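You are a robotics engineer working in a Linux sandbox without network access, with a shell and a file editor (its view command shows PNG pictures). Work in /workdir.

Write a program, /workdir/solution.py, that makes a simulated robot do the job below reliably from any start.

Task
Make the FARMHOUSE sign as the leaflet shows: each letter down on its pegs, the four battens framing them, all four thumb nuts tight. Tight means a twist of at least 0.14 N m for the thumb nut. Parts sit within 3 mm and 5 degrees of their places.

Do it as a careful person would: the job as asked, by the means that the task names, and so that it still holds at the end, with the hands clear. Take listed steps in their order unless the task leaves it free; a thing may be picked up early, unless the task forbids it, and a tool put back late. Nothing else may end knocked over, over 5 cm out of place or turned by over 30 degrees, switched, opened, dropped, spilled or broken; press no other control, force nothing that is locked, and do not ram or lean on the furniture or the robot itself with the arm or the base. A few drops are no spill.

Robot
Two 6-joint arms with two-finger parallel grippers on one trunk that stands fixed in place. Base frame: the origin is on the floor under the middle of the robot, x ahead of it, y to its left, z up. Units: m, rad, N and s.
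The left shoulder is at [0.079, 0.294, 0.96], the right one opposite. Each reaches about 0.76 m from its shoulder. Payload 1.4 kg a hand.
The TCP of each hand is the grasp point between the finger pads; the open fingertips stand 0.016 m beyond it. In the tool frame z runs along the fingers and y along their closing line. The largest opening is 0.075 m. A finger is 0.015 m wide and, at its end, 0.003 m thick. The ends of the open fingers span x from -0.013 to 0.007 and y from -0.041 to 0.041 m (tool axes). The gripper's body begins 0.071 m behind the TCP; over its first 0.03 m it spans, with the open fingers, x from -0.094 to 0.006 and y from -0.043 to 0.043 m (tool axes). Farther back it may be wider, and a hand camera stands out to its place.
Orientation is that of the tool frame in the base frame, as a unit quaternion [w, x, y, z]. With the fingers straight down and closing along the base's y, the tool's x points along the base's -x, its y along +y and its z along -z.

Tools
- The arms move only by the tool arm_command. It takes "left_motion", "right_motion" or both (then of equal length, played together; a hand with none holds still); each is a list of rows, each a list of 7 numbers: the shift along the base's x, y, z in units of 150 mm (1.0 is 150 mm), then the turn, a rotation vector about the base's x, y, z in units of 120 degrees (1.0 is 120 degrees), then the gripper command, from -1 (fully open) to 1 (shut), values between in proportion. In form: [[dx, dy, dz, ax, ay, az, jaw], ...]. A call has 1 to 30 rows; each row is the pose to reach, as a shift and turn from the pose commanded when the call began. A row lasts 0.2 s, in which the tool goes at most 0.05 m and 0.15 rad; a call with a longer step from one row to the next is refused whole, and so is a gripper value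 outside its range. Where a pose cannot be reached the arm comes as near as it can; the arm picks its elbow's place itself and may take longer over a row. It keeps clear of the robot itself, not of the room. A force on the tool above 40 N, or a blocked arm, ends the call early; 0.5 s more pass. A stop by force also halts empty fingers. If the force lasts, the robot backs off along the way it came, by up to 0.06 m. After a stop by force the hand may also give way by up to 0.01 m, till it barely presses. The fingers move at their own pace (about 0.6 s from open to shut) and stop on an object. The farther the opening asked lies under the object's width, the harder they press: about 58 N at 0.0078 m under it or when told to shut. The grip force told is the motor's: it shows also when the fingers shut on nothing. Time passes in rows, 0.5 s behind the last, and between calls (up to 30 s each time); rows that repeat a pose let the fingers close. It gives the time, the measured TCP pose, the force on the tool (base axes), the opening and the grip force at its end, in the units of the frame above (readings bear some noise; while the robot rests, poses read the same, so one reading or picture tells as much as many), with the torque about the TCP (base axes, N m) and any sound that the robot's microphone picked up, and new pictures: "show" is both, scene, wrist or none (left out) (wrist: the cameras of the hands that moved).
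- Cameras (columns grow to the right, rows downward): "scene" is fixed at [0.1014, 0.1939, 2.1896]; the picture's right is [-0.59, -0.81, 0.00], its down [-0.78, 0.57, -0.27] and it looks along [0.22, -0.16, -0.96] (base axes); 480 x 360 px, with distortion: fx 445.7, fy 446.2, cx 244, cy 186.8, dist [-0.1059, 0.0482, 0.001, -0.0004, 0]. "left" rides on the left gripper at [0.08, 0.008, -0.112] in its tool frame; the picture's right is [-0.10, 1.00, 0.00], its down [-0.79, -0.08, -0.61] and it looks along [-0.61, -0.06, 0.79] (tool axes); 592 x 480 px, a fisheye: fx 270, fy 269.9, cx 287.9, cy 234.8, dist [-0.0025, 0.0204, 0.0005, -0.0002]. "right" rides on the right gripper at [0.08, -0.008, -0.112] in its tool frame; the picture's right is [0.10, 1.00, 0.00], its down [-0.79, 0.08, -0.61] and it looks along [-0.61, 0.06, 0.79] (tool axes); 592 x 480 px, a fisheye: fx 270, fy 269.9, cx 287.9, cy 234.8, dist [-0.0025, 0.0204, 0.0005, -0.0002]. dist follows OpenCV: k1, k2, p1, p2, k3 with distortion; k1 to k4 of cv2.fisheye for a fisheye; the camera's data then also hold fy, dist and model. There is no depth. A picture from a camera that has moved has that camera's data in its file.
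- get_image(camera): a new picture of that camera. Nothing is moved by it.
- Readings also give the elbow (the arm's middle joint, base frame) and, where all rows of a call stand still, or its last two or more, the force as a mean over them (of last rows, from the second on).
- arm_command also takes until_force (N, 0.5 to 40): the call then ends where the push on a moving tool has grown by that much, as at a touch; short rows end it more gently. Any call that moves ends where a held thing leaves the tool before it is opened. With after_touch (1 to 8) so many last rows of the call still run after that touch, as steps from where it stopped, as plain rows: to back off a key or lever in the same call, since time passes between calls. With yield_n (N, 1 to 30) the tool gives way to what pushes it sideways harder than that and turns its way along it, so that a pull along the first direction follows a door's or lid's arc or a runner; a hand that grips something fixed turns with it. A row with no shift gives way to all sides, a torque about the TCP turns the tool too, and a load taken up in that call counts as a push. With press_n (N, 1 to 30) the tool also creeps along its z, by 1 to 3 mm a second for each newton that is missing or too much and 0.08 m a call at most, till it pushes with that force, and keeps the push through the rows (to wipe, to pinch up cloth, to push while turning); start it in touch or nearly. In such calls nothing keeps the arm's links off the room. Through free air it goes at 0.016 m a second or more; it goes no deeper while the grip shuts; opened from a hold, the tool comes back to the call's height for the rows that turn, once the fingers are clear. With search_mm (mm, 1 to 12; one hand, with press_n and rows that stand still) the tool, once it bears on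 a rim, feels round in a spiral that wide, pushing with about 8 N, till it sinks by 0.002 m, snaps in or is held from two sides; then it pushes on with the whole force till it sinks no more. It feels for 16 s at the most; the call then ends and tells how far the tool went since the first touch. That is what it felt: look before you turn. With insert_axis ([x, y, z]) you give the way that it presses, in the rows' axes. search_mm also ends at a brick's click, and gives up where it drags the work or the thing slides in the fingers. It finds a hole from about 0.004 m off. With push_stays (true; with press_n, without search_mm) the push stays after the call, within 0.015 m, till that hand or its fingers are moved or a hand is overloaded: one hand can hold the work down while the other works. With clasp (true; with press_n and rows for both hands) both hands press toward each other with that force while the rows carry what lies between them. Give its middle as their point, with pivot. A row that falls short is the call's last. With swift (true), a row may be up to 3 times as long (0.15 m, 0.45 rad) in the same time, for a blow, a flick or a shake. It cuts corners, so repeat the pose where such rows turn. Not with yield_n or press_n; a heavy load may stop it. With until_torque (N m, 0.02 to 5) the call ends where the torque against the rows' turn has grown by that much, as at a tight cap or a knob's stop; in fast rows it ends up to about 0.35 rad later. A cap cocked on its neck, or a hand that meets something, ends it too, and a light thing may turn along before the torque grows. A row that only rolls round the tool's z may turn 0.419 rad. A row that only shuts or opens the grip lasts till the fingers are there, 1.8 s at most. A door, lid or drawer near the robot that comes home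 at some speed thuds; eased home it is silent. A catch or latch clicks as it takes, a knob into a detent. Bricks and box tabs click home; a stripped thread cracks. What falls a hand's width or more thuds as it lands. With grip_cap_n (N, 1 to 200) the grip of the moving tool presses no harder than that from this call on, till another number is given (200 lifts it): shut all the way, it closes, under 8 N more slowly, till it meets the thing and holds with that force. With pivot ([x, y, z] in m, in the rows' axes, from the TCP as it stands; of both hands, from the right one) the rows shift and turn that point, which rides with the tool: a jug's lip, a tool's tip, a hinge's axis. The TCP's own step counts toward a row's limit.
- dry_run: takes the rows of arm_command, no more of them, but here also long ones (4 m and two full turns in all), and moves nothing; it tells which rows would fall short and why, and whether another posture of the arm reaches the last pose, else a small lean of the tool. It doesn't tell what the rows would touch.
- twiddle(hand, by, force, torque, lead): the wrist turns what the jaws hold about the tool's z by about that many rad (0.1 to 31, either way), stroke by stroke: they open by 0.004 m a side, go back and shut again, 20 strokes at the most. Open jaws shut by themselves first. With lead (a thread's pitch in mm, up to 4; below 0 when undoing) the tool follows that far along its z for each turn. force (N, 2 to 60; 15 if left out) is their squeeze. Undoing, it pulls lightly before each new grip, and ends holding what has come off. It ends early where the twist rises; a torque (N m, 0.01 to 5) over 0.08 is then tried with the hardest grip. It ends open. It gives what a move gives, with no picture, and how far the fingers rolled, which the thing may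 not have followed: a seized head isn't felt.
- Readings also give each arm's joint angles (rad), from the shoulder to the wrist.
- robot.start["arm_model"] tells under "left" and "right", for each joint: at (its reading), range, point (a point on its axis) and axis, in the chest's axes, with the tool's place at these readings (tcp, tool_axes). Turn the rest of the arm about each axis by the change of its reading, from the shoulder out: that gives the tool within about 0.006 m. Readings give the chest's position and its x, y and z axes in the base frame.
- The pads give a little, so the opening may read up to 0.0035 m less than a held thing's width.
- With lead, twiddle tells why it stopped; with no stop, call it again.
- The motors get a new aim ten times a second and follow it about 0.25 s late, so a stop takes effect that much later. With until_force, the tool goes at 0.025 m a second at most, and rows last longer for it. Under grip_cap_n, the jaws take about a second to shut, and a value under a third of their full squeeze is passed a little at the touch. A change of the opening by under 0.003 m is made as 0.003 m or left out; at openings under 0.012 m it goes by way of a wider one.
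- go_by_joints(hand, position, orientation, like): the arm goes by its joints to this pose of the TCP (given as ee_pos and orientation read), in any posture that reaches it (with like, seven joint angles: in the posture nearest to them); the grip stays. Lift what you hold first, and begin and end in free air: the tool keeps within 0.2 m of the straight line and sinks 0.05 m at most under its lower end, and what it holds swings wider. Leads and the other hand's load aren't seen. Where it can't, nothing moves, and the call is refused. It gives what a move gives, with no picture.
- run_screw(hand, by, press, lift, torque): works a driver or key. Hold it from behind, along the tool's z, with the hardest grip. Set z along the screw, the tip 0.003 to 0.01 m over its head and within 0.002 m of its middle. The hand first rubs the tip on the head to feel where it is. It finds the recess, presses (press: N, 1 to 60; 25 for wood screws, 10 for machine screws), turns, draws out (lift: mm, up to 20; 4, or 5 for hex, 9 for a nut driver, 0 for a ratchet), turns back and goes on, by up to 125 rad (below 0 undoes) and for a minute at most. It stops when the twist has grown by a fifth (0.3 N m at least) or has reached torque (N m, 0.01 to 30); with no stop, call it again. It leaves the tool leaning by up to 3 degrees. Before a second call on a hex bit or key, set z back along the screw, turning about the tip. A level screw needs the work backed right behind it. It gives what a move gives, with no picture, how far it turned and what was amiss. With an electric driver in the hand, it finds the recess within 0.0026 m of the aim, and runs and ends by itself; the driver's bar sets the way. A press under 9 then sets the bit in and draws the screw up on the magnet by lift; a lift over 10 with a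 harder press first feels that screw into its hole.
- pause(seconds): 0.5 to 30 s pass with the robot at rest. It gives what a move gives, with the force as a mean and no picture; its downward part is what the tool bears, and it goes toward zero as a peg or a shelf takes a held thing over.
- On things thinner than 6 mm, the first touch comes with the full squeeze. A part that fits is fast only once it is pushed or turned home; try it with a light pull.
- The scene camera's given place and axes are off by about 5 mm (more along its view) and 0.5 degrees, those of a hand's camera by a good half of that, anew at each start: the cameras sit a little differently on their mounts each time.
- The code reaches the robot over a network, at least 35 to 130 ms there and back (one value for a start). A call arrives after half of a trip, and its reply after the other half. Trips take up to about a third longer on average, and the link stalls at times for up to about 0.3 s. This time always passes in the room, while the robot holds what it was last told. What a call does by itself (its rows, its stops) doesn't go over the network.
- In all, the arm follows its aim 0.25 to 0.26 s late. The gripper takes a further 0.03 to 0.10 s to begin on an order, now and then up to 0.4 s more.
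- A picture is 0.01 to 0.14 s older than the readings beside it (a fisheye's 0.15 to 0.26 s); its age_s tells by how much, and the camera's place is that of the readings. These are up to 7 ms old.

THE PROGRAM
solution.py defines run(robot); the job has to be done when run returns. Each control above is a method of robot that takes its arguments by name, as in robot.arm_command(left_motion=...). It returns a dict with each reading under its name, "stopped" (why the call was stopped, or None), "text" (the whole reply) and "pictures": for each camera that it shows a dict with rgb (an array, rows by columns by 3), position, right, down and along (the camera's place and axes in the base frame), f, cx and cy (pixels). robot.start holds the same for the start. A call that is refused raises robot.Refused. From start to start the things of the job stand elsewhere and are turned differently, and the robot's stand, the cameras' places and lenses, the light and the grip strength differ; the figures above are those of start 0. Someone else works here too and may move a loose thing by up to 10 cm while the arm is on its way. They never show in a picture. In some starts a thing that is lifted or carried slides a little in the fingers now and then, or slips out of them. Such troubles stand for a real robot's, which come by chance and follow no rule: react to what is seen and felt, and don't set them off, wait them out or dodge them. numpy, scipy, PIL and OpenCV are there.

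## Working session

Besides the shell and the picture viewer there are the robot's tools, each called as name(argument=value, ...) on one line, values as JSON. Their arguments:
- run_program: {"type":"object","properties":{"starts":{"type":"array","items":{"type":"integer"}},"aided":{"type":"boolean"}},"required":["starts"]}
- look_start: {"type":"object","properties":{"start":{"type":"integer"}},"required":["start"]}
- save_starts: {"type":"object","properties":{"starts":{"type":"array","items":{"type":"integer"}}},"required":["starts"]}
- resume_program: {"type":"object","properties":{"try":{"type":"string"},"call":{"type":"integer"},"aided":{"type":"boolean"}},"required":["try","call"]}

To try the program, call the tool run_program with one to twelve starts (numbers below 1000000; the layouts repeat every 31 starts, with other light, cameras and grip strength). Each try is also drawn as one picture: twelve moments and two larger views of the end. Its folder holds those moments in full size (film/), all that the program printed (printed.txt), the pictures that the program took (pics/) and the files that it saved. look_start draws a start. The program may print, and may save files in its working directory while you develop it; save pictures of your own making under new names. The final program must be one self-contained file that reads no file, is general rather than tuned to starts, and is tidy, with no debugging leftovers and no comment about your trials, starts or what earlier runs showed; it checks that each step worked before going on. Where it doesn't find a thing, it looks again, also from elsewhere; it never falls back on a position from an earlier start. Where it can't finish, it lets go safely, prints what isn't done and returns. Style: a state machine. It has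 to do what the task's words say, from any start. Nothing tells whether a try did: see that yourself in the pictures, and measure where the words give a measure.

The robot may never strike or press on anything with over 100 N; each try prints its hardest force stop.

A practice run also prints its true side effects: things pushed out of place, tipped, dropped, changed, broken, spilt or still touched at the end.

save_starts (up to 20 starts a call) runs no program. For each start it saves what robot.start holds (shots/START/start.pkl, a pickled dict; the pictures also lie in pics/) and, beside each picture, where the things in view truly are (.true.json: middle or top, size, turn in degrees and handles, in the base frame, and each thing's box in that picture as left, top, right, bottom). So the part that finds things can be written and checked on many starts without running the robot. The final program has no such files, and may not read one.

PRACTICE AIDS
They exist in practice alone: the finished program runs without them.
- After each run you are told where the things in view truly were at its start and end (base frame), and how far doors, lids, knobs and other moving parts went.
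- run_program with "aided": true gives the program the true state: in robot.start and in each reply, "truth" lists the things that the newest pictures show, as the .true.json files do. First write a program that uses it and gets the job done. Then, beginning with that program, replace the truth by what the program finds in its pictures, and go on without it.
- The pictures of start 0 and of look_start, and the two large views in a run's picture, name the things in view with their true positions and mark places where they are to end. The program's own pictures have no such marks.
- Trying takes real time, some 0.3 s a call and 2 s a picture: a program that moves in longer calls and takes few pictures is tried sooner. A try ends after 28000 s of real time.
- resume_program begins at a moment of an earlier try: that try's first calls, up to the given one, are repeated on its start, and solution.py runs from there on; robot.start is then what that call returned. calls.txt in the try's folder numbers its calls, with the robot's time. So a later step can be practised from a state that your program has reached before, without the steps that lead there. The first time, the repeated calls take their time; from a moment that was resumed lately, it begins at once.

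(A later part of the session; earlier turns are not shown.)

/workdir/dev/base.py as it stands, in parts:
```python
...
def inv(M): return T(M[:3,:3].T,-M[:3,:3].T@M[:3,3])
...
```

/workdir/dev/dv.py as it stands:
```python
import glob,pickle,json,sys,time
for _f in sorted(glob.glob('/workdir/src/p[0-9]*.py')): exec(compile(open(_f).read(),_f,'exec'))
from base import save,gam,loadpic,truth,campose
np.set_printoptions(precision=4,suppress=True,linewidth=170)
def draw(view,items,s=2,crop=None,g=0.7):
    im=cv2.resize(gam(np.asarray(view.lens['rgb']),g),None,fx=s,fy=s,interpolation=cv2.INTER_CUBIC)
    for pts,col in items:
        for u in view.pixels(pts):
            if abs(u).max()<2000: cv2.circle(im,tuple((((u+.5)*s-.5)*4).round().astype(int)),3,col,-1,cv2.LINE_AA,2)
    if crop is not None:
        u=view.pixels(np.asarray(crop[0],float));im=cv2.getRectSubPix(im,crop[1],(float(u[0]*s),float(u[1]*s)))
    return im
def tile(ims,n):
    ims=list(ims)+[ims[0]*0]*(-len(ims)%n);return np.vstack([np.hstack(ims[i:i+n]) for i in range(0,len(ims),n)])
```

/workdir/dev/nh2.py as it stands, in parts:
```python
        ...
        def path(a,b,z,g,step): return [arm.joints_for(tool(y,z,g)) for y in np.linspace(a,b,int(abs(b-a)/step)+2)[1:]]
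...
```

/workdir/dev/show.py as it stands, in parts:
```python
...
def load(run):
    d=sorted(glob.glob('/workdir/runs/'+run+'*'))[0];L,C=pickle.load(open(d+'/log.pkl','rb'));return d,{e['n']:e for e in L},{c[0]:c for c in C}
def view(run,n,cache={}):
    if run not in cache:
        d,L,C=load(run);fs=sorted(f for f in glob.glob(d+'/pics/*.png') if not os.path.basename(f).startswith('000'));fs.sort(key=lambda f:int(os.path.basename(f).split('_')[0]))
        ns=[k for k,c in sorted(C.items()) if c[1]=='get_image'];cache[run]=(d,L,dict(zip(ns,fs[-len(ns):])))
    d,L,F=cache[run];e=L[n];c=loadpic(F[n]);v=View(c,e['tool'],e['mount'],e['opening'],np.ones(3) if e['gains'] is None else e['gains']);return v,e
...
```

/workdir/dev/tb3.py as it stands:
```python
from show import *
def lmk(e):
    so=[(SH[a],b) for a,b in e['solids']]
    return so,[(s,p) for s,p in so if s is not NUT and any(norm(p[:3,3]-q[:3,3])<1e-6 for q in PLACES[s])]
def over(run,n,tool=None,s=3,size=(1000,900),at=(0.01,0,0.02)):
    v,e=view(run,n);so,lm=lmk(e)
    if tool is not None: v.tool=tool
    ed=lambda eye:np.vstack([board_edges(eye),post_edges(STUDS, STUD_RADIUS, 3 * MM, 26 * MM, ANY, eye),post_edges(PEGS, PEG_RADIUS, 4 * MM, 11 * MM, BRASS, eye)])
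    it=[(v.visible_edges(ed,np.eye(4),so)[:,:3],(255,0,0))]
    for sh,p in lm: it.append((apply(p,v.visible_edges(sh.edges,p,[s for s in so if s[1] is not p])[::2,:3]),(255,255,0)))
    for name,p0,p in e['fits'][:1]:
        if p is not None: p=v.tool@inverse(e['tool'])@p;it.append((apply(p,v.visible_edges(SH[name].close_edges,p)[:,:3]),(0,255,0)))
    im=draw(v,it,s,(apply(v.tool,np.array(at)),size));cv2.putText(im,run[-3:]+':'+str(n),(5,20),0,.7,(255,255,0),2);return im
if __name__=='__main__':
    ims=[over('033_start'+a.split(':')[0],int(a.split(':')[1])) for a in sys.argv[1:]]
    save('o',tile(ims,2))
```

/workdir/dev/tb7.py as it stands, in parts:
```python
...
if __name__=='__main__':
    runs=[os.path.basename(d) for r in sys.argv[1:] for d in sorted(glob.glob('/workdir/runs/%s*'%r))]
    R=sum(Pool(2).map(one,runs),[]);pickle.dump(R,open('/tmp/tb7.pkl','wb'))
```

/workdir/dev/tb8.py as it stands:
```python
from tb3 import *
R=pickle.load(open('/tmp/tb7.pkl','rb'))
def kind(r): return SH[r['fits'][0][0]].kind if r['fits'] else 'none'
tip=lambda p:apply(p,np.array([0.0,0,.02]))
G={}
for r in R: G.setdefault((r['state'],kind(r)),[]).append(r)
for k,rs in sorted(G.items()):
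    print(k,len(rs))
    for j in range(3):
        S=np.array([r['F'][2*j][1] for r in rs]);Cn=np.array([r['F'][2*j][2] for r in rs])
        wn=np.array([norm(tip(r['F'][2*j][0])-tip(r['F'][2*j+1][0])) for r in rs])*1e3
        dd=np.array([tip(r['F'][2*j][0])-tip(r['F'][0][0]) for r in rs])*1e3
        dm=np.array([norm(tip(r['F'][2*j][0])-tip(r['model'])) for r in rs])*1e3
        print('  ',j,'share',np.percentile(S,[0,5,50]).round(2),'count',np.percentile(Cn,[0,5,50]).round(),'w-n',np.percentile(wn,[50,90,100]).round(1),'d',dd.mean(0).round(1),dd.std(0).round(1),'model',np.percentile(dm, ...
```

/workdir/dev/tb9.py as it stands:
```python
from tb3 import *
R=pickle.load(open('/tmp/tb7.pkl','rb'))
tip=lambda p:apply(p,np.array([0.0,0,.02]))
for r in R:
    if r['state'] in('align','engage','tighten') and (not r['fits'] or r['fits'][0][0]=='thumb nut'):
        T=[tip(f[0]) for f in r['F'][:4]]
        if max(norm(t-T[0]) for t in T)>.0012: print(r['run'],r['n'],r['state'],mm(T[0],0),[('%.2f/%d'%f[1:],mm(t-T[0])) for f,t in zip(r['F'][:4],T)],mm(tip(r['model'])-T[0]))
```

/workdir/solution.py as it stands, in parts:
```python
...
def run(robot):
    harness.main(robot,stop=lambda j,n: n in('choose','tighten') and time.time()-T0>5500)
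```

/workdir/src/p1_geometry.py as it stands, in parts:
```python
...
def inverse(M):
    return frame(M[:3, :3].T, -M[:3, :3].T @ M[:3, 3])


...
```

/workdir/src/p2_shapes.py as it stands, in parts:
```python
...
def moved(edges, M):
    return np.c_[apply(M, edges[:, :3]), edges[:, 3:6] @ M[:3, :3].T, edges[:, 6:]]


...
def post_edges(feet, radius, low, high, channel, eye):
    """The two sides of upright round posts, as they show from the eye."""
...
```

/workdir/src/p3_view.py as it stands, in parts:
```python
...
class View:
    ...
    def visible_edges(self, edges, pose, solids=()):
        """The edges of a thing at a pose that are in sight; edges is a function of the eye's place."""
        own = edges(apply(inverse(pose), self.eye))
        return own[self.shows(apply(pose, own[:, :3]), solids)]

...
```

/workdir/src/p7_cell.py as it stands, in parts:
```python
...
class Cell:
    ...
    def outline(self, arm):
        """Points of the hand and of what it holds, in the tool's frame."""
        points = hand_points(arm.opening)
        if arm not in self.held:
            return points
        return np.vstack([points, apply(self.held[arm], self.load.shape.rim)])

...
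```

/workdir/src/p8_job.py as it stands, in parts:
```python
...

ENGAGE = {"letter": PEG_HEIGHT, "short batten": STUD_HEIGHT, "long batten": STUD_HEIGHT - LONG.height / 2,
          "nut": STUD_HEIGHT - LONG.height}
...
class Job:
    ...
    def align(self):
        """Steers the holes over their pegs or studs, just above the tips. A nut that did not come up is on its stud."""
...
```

View /workdir/v/o.png

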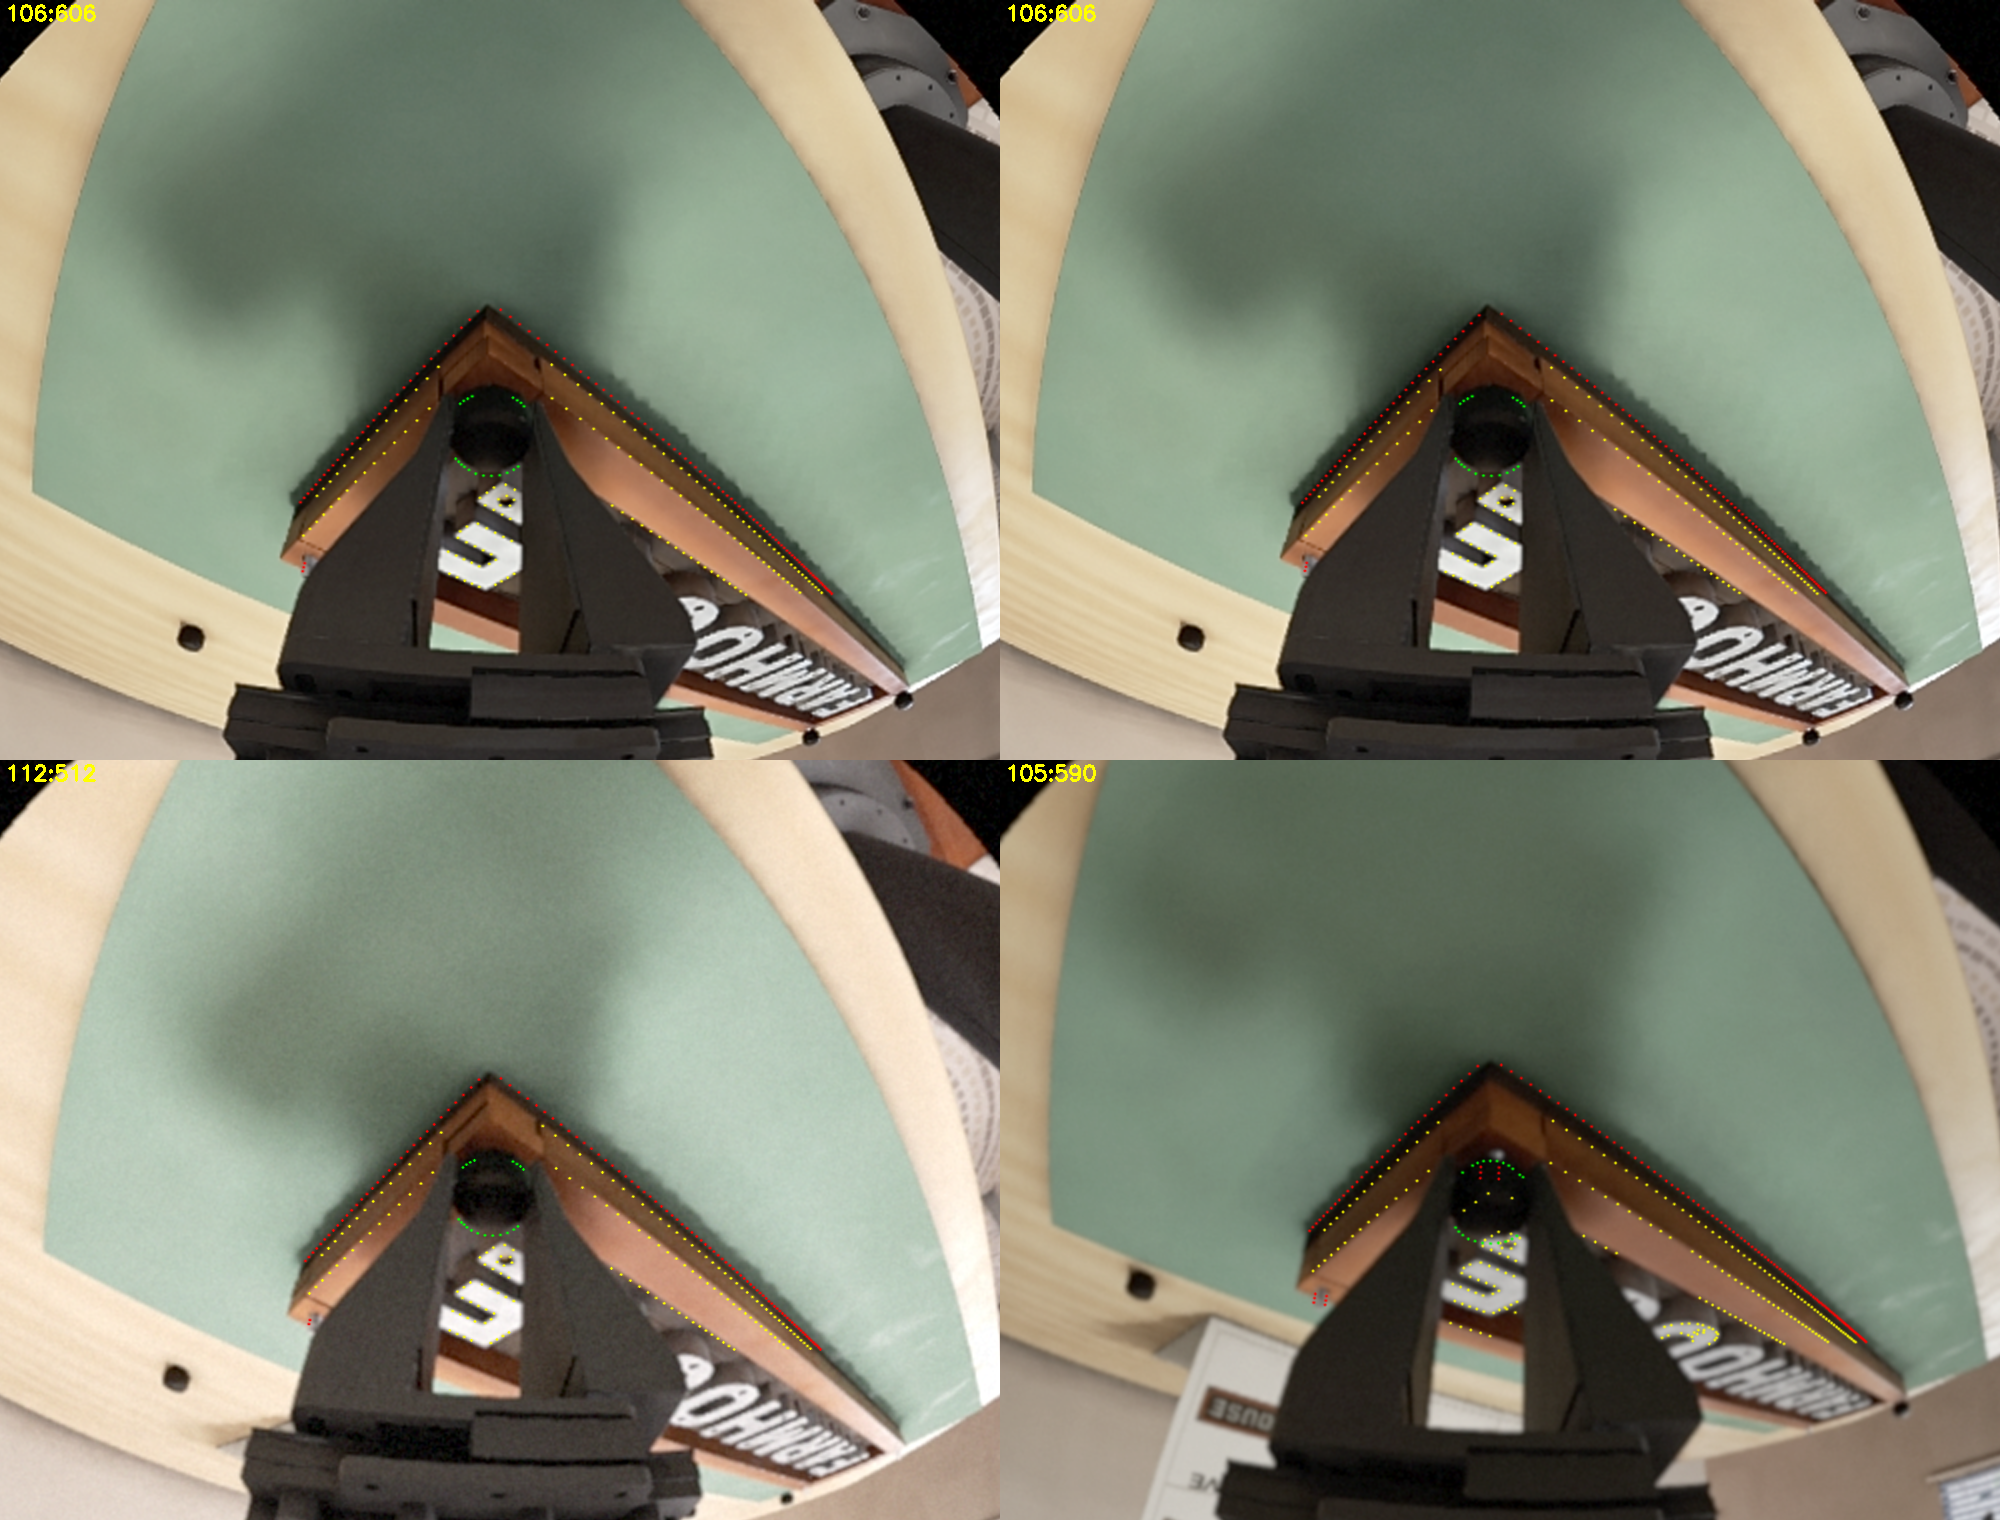

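```bash
cd /workdir/dev; cat > tb11.py <<'E'
from tb3 import *
import dv
from multiprocessing import Pool
D=np.diag(np.square([.001,.001,.0009,.0033,.0032,.0035]))
old=dv.board_edges
def be(eye):
    rim=BOARD_RIM.copy();f=(np.cross(rim[:,3:6],UP)*(eye-rim[:,:3])).sum(1)
    rim[f>0,6]=DIM
    return np.vstack([PRINT,rim])
def fb(view,doubt,reaches,solids,landmarks,var):
    def edges(eye):
        return np.vstack([(old if var==0 else be)(eye), post_edges(PEGS, PEG_RADIUS, 4 * MM, 11 * MM, BRASS, eye),post_edges(STUDS, STUD_RADIUS, 3 * MM, 26 * MM, ANY, eye)])
    rows = [view.visible_edges(edges, np.eye(4), solids)]
    for shape, pose in landmarks:
        others = [solid for solid in solids if solid[1] is not pose]
        rows.append(moved(view.visible_edges(shape.edges, pose, others)[::(1 if var==2 else 2)], pose))
    E=np.vstack(rows)
    if var:
        seam=(E[:,6]==ORANGE)&(abs(E[:,2])<MM)&(np.abs(E[:,:2])>BOARD.outline.max(0)-MM).any(1)
        E[seam,6]=DIM
    fit = view.align(moved(E, inverse(view.tool)), inverse(view.mount), np.linalg.inv(doubt), reaches)
    fit.pose = view.tool @ inverse(view.mount @ fit.pose)
    return fit
def one(run):
    d,L,C=load(run);out=[]
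    for n,e in L.items():
        if e['state'] not in('align','engage','check','tighten') or n>780: continue
        if e['fits'] and e['fits'][0][0] not in('thumb nut','long batten'): continue
        v,_=view(run,n);so,lm=lmk(e)
        F=[]
        for var in range(3):
            for reaches in((8,5,3,2,2),(4,3,2,2)):
                v.tool=e['model'];F.append(fb(v,4*D,reaches,so,lm,var))
        out.append(dict(run=run[-3:],n=n,state=e['state'],fits=e['fits'],tool=e['tool'],model=e['model'],F=[(f.pose,f.share,f.count) for f in F]))
    return out
if __name__=='__main__':
    runs=[os.path.basename(d) for r in sys.argv[1:] for d in sorted(glob.glob('/workdir/runs/%s*'%r))]
    R=sum(Pool(2).map(one,runs),[]);pickle.dump(R,open('/tmp/tb7.pkl','wb'))
E
time python3 tb11.py 033; python3 tb8.py; python3 tb9.py
```

```text
('align', 'long batten') 218
   0 share [0.72 0.76 0.84] count [177. 198. 244.] w-n [0.  0.3 1.2] d [0. 0. 0.] [0. 0. 0.] model [1.2 2.1]
   1 share [0.78 0.81 0.9 ] count [179. 192. 232.] w-n [0.  0.2 2.1] d [0.1 0.1 0.1] [0.4 0.1 0.4] model [1.3 2.2]
   2 share [0.77 0.81 0.9 ] count [325. 339. 434.] w-n [0.  0.4 2.2] d [0.  0.1 0.1] [0.4 0.2 0.5] model [1.4 2.3]
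('align', 'nut') 120
   0 share [0.74 0.77 0.87] count [194. 210. 402.] w-n [0.  1.  3.8] d [0. 0. 0.] [0. 0. 0.] model [1.2 2.1]
   1 share [0.75 0.84 0.92] count [154. 176. 358.] w-n [0.  0.  3.8] d [ 0.1  0.2 -0. ] [0.3 0.3 0.3] model [1.1 2. ]
   2 share [0.75 0.83 0.92] count [308. 345. 708.] w-n [0.  0.1 3.1] d [ 0.1  0.2 -0. ] [0.3 0.3 0.4] model [1.2 2.1]
('check', 'long batten') 44
   0 share [0.71 0.73 0.81] count [211. 230. 289.] w-n [0.1 0.5 2.8] d [0. 0. 0.] [0. 0. 0.] model [1.3 2.4]
   1 share [0.76 0.78 0.85] count [205. 218. 272.] w-n [0.  0.2 0.9] d [0.1 0.1 0. ] [0.4 0.2 0.5] model [1.4 2.3]
   2 share [0.75 0.78 0.85] count [358. 391. 534.] w-n [0.  0.2 0.6] d [ 0.   0.1 -0. ] [0.4 0.2 0.6] model [1.5 2.3]
('engage', 'nut') 50
   0 share [0.6  0.77 0.89] count [188. 207. 328.] w-n [0.  0.7 1.6] d [0. 0. 0.] [0. 0. 0.] model [1.3 2.1]
   1 share [0.72 0.84 0.93] count [151. 154. 260.] w-n [0.  0.  1.4] d [ 0.   0.3 -0.1] [0.4 0.4 0.5] model [1.3 2.1]
   2 share [0.73 0.84 0.93] count [301. 307. 512.] w-n [0.  0.1 1.5] d [ 0.   0.3 -0.1] [0.4 0.4 0.5] model [1.4 2.1]
('tighten', 'none') 21
   0 share [0.76 0.77 0.86] count [183. 183. 274.] w-n [0.  0.3 1.8] d [0. 0. 0.] [0. 0. 0.] model [1.5 2.1]
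   1 share [0.78 0.82 0.87] count [156. 183. 247.] w-n [0.  0.3 0.4] d [-0.1 -0.1  0.1] [0.4 0.2 0.6] model [1.5 2.2]
   2 share [0.79 0.83 0.88] count [311. 363. 493.] w-n [0.  0.4 0.9] d [-0.1 -0.1  0.2] [0.5 0.3 0.7] model [1.6 2.1]
102 645 engage (-291,-57,22) [('0.95/403', '(0.0,0.0,0.0)'), ('0.89/379', '(-0.0,-0.2,0.1)'), ('0.96/364', '(0.1,1.1,-0.9)'), ('0.95/362', '(0.1,1.1,-0.8)')] (0.3,0.5,-0.9)
105 586 align (291,-57,30) [('0.77/332', '(0.0,0.0,0.0)'), ('0.78/335', '(-0.1,0.0,0.1)'), ('0.89/262', '(1.1,0.2,0.5)'), ('0.89/261', '(1.1,0.2,0.5)')] (0.0,0.4,0.3)
105 590 engage (290,-59,21) [('0.60/219', '(0.0,0.0,0.0)'), ('0.77/282', '(0.3,0.7,0.7)'), ('0.85/200', '(1.6,0.7,1.2)'), ('0.86/201', '(1.5,0.7,1.2)')] (1.1,0.6,0.2)
106 596 align (288,-55,35) [('0.78/249', '(0.0,0.0,0.0)'), ('0.88/281', '(0.8,-0.9,0.9)'), ('0.97/198', '(-0.1,0.4,-0.3)'), ('0.97/198', '(-0.1,0.4,-0.3)')] (0.5,-0.4,-0.8)
106 598 align (291,-54,30) [('0.88/254', '(0.0,0.0,0.0)'), ('0.91/263', '(0.2,-0.2,0.2)'), ('0.96/173', '(-0.8,1.0,-1.0)'), ('0.96/173', '(-0.8,1.0,-1.0)')] (-0.7,-0.0,-2.0)
106 600 align (289,-51,30) [('0.79/240', '(0.0,0.0,0.0)'), ('0.92/278', '(0.8,-0.7,0.8)'), ('0.96/185', '(0.1,0.3,-0.3)'), ('0.96/185', '(0.1,0.3,-0.3)')] (0.3,-0.5,-0.7)
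106 604 engage (289,-56,23) [('0.91/244', '(0.0,0.0,0.0)'), ('0.94/252', '(0.2,-0.2,0.3)'), ('0.98/159', '(-0.6,1.0,-0.9)'), ('0.98/159', '(-0.6,1.0,-0.9)')] (-0.9,0.8,-1.0)
106 606 engage (290,-56,23) [('0.92/243', '(0.0,0.0,0.0)'), ('0.95/252', '(0.1,-0.1,0.1)'), ('0.99/158', '(-0.6,1.0,-0.9)'), ('0.99/158', '(-0.6,1.0,-1.0)')] (0.5,-0.1,-1.5)
106 608 align (288,-54,36) [('0.85/273', '(0.0,0.0,0.0)'), ('0.88/283', '(1.3,-1.3,1.3)'), ('0.98/203', '(0.4,-0.0,0.1)'), ('0.98/203', '(0.4,-0.0,0.1)')] (0.8,-1.9,0.1)
106 612 engage (290,-56,23) [('0.94/249', '(0.0,0.0,0.0)'), ('0.94/249', '(0.0,-0.0,0.0)'), ('0.96/154', '(-0.7,1.0,-1.0)'), ('0.96/154', '(-0.7,1.0,-1.0)')] (0.3,-1.1,-1.2)
106 614 engage (290,-56,23) [('0.93/246', '(0.0,0.0,0.0)'), ('0.94/249', '(0.0,-0.0,0.0)'), ('0.96/154', '(-0.6,1.0,-1.0)'), ('0.96/154', '(-0.6,1.0,-1.0)')] (0.5,-0.5,-1.4)
106 616 align (288,-56,36) [('0.79/250', '(0.0,0.0,0.0)'), ('0.88/279', '(0.8,-0.9,0.8)'), ('0.97/197', '(0.1,0.2,-0.1)'), ('0.97/197', '(0.1,0.2,-0.1)')] (-0.6,-2.5,-0.9)
106 618 align (289,-54,30) [('0.84/242', '(0.0,0.0,0.0)'), ('0.90/259', '(0.4,-0.3,0.4)'), ('0.97/173', '(-0.5,0.9,-0.8)'), ('0.97/173', '(-0.5,0.9,-0.8)')] (-0.8,-0.9,-0.7)
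106 620 engage (289,-56,23) [('0.89/236', '(0.0,0.0,0.0)'), ('0.92/244', '(0.2,-0.1,0.2)'), ('0.96/156', '(-0.6,0.8,-0.7)'), ('0.96/156', '(-0.6,0.8,-0.7)')] (-1.2,-1.2,-0.7)
106 622 engage (289,-56,23) [('0.89/237', '(0.0,0.0,0.0)'), ('0.92/246', '(0.1,-0.1,0.1)'), ('0.96/157', '(-0.6,0.9,-0.8)'), ('0.96/157', '(-0.6,0.9,-0.8)')] (-1.3,-0.9,-0.5)
106 624 align (290,-56,24) [('0.92/244', '(0.0,0.0,0.0)'), ('0.91/242', '(0.0,-0.0,-0.0)'), ('0.96/154', '(-0.6,0.9,-0.9)'), ('0.96/154', '(-0.6,0.9,-0.9)')] (-0.8,-2.4,-0.5)
106 626 engage (290,-56,23) [('0.92/244', '(0.0,0.0,0.0)'), ('0.92/244', '(0.0,0.0,-0.0)'), ('0.96/154', '(-0.7,0.9,-0.9)'), ('0.96/154', '(-0.7,0.9,-0.9)')] (-0.5,-1.7,-1.1)
106 697 align (284,61,30) [('0.82/757', '(0.0,0.0,0.0)'), ('0.72/667', '(-3.0,1.0,-1.1)'), ('0.83/734', '(0.1,-0.1,0.3)'), ('0.72/644', '(-2.4,0.9,-1.0)')] (-1.0,2.4,2.6)
106 701 engage (285,63,21) [('0.82/661', '(0.0,0.0,0.0)'), ('0.79/632', '(-1.5,0.0,-0.5)'), ('0.83/640', '(0.1,-0.0,0.2)'), ('0.81/624', '(-1.2,0.0,-0.5)')] (-1.7,1.8,1.3)
112 614 align (-290,56,33) [('0.92/222', '(0.0,0.0,0.0)'), ('0.58/140', '(3.8,-0.0,-0.0)'), ('0.92/222', '(0.0,0.0,0.0)'), ('0.58/140', '(3.8,-0.0,-0.0)')] (2.4,-1.1,0.8)
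113 635 align (289,-57,35) [('0.81/260', '(0.0,0.0,0.0)'), ('0.80/258', '(1.3,-1.2,1.0)'), ('0.98/200', '(0.9,-0.2,0.3)'), ('0.98/200', '(0.9,-0.2,0.3)')] (-0.2,-1.5,-0.6)
119 511 align (286,-52,29) [('0.78/229', '(0.0,0.0,0.0)'), ('0.80/236', '(1.3,-1.0,1.1)'), ('0.96/179', '(1.0,-0.0,0.5)'), ('0.96/178', '(1.0,-0.0,0.5)')] (1.6,-1.2,0.5)
119 513 align (290,-53,29) [('0.75/206', '(0.0,0.0,0.0)'), ('0.78/213', '(0.8,-0.7,0.7)'), ('0.95/162', '(0.4,0.3,0.0)'), ('0.95/162', '(0.4,0.3,0.0)')] (0.5,-1.1,-0.1)
119 768 tighten (-290,56,53) [('0.81/271', '(0.0,0.0,0.0)'), ('0.80/268', '(-0.9,0.8,1.3)'), ('0.84/198', '(-0.4,-0.1,0.5)'), ('0.85/199', '(-0.3,-0.2,0.5)')] (-0.8,1.6,1.0)
t99 521 align (289,-55,28) [('0.77/230', '(0.0,0.0,0.0)'), ('0.83/246', '(1.1,-1.1,1.2)'), ('0.95/176', '(0.4,-0.2,0.5)'), ('0.95/176', '(0.4,-0.2,0.5)')] (0.0,-0.8,0.5)
t99 713 tighten (-289,-53,52) [('0.86/460', '(0.0,0.0,0.0)'), ('0.86/459', '(0.1,0.0,-0.1)'), ('0.84/421', '(-0.9,-0.3,1.7)'), ('0.82/412', '(-0.8,-0.0,1.4)')] (-0.4,-1.5,0.8)
t99 736 tighten (-289,58,52) [('0.86/274', '(0.0,0.0,0.0)'), ('0.87/277', '(0.0,0.0,-0.0)'), ('0.88/196', '(-1.1,0.7,1.7)'), ('0.88/196', '(-1.1,0.7,1.7)')] (-1.3,0.8,0.8)
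real	0m57.933s
user	1m51.436s
sys	0m0.318s
```

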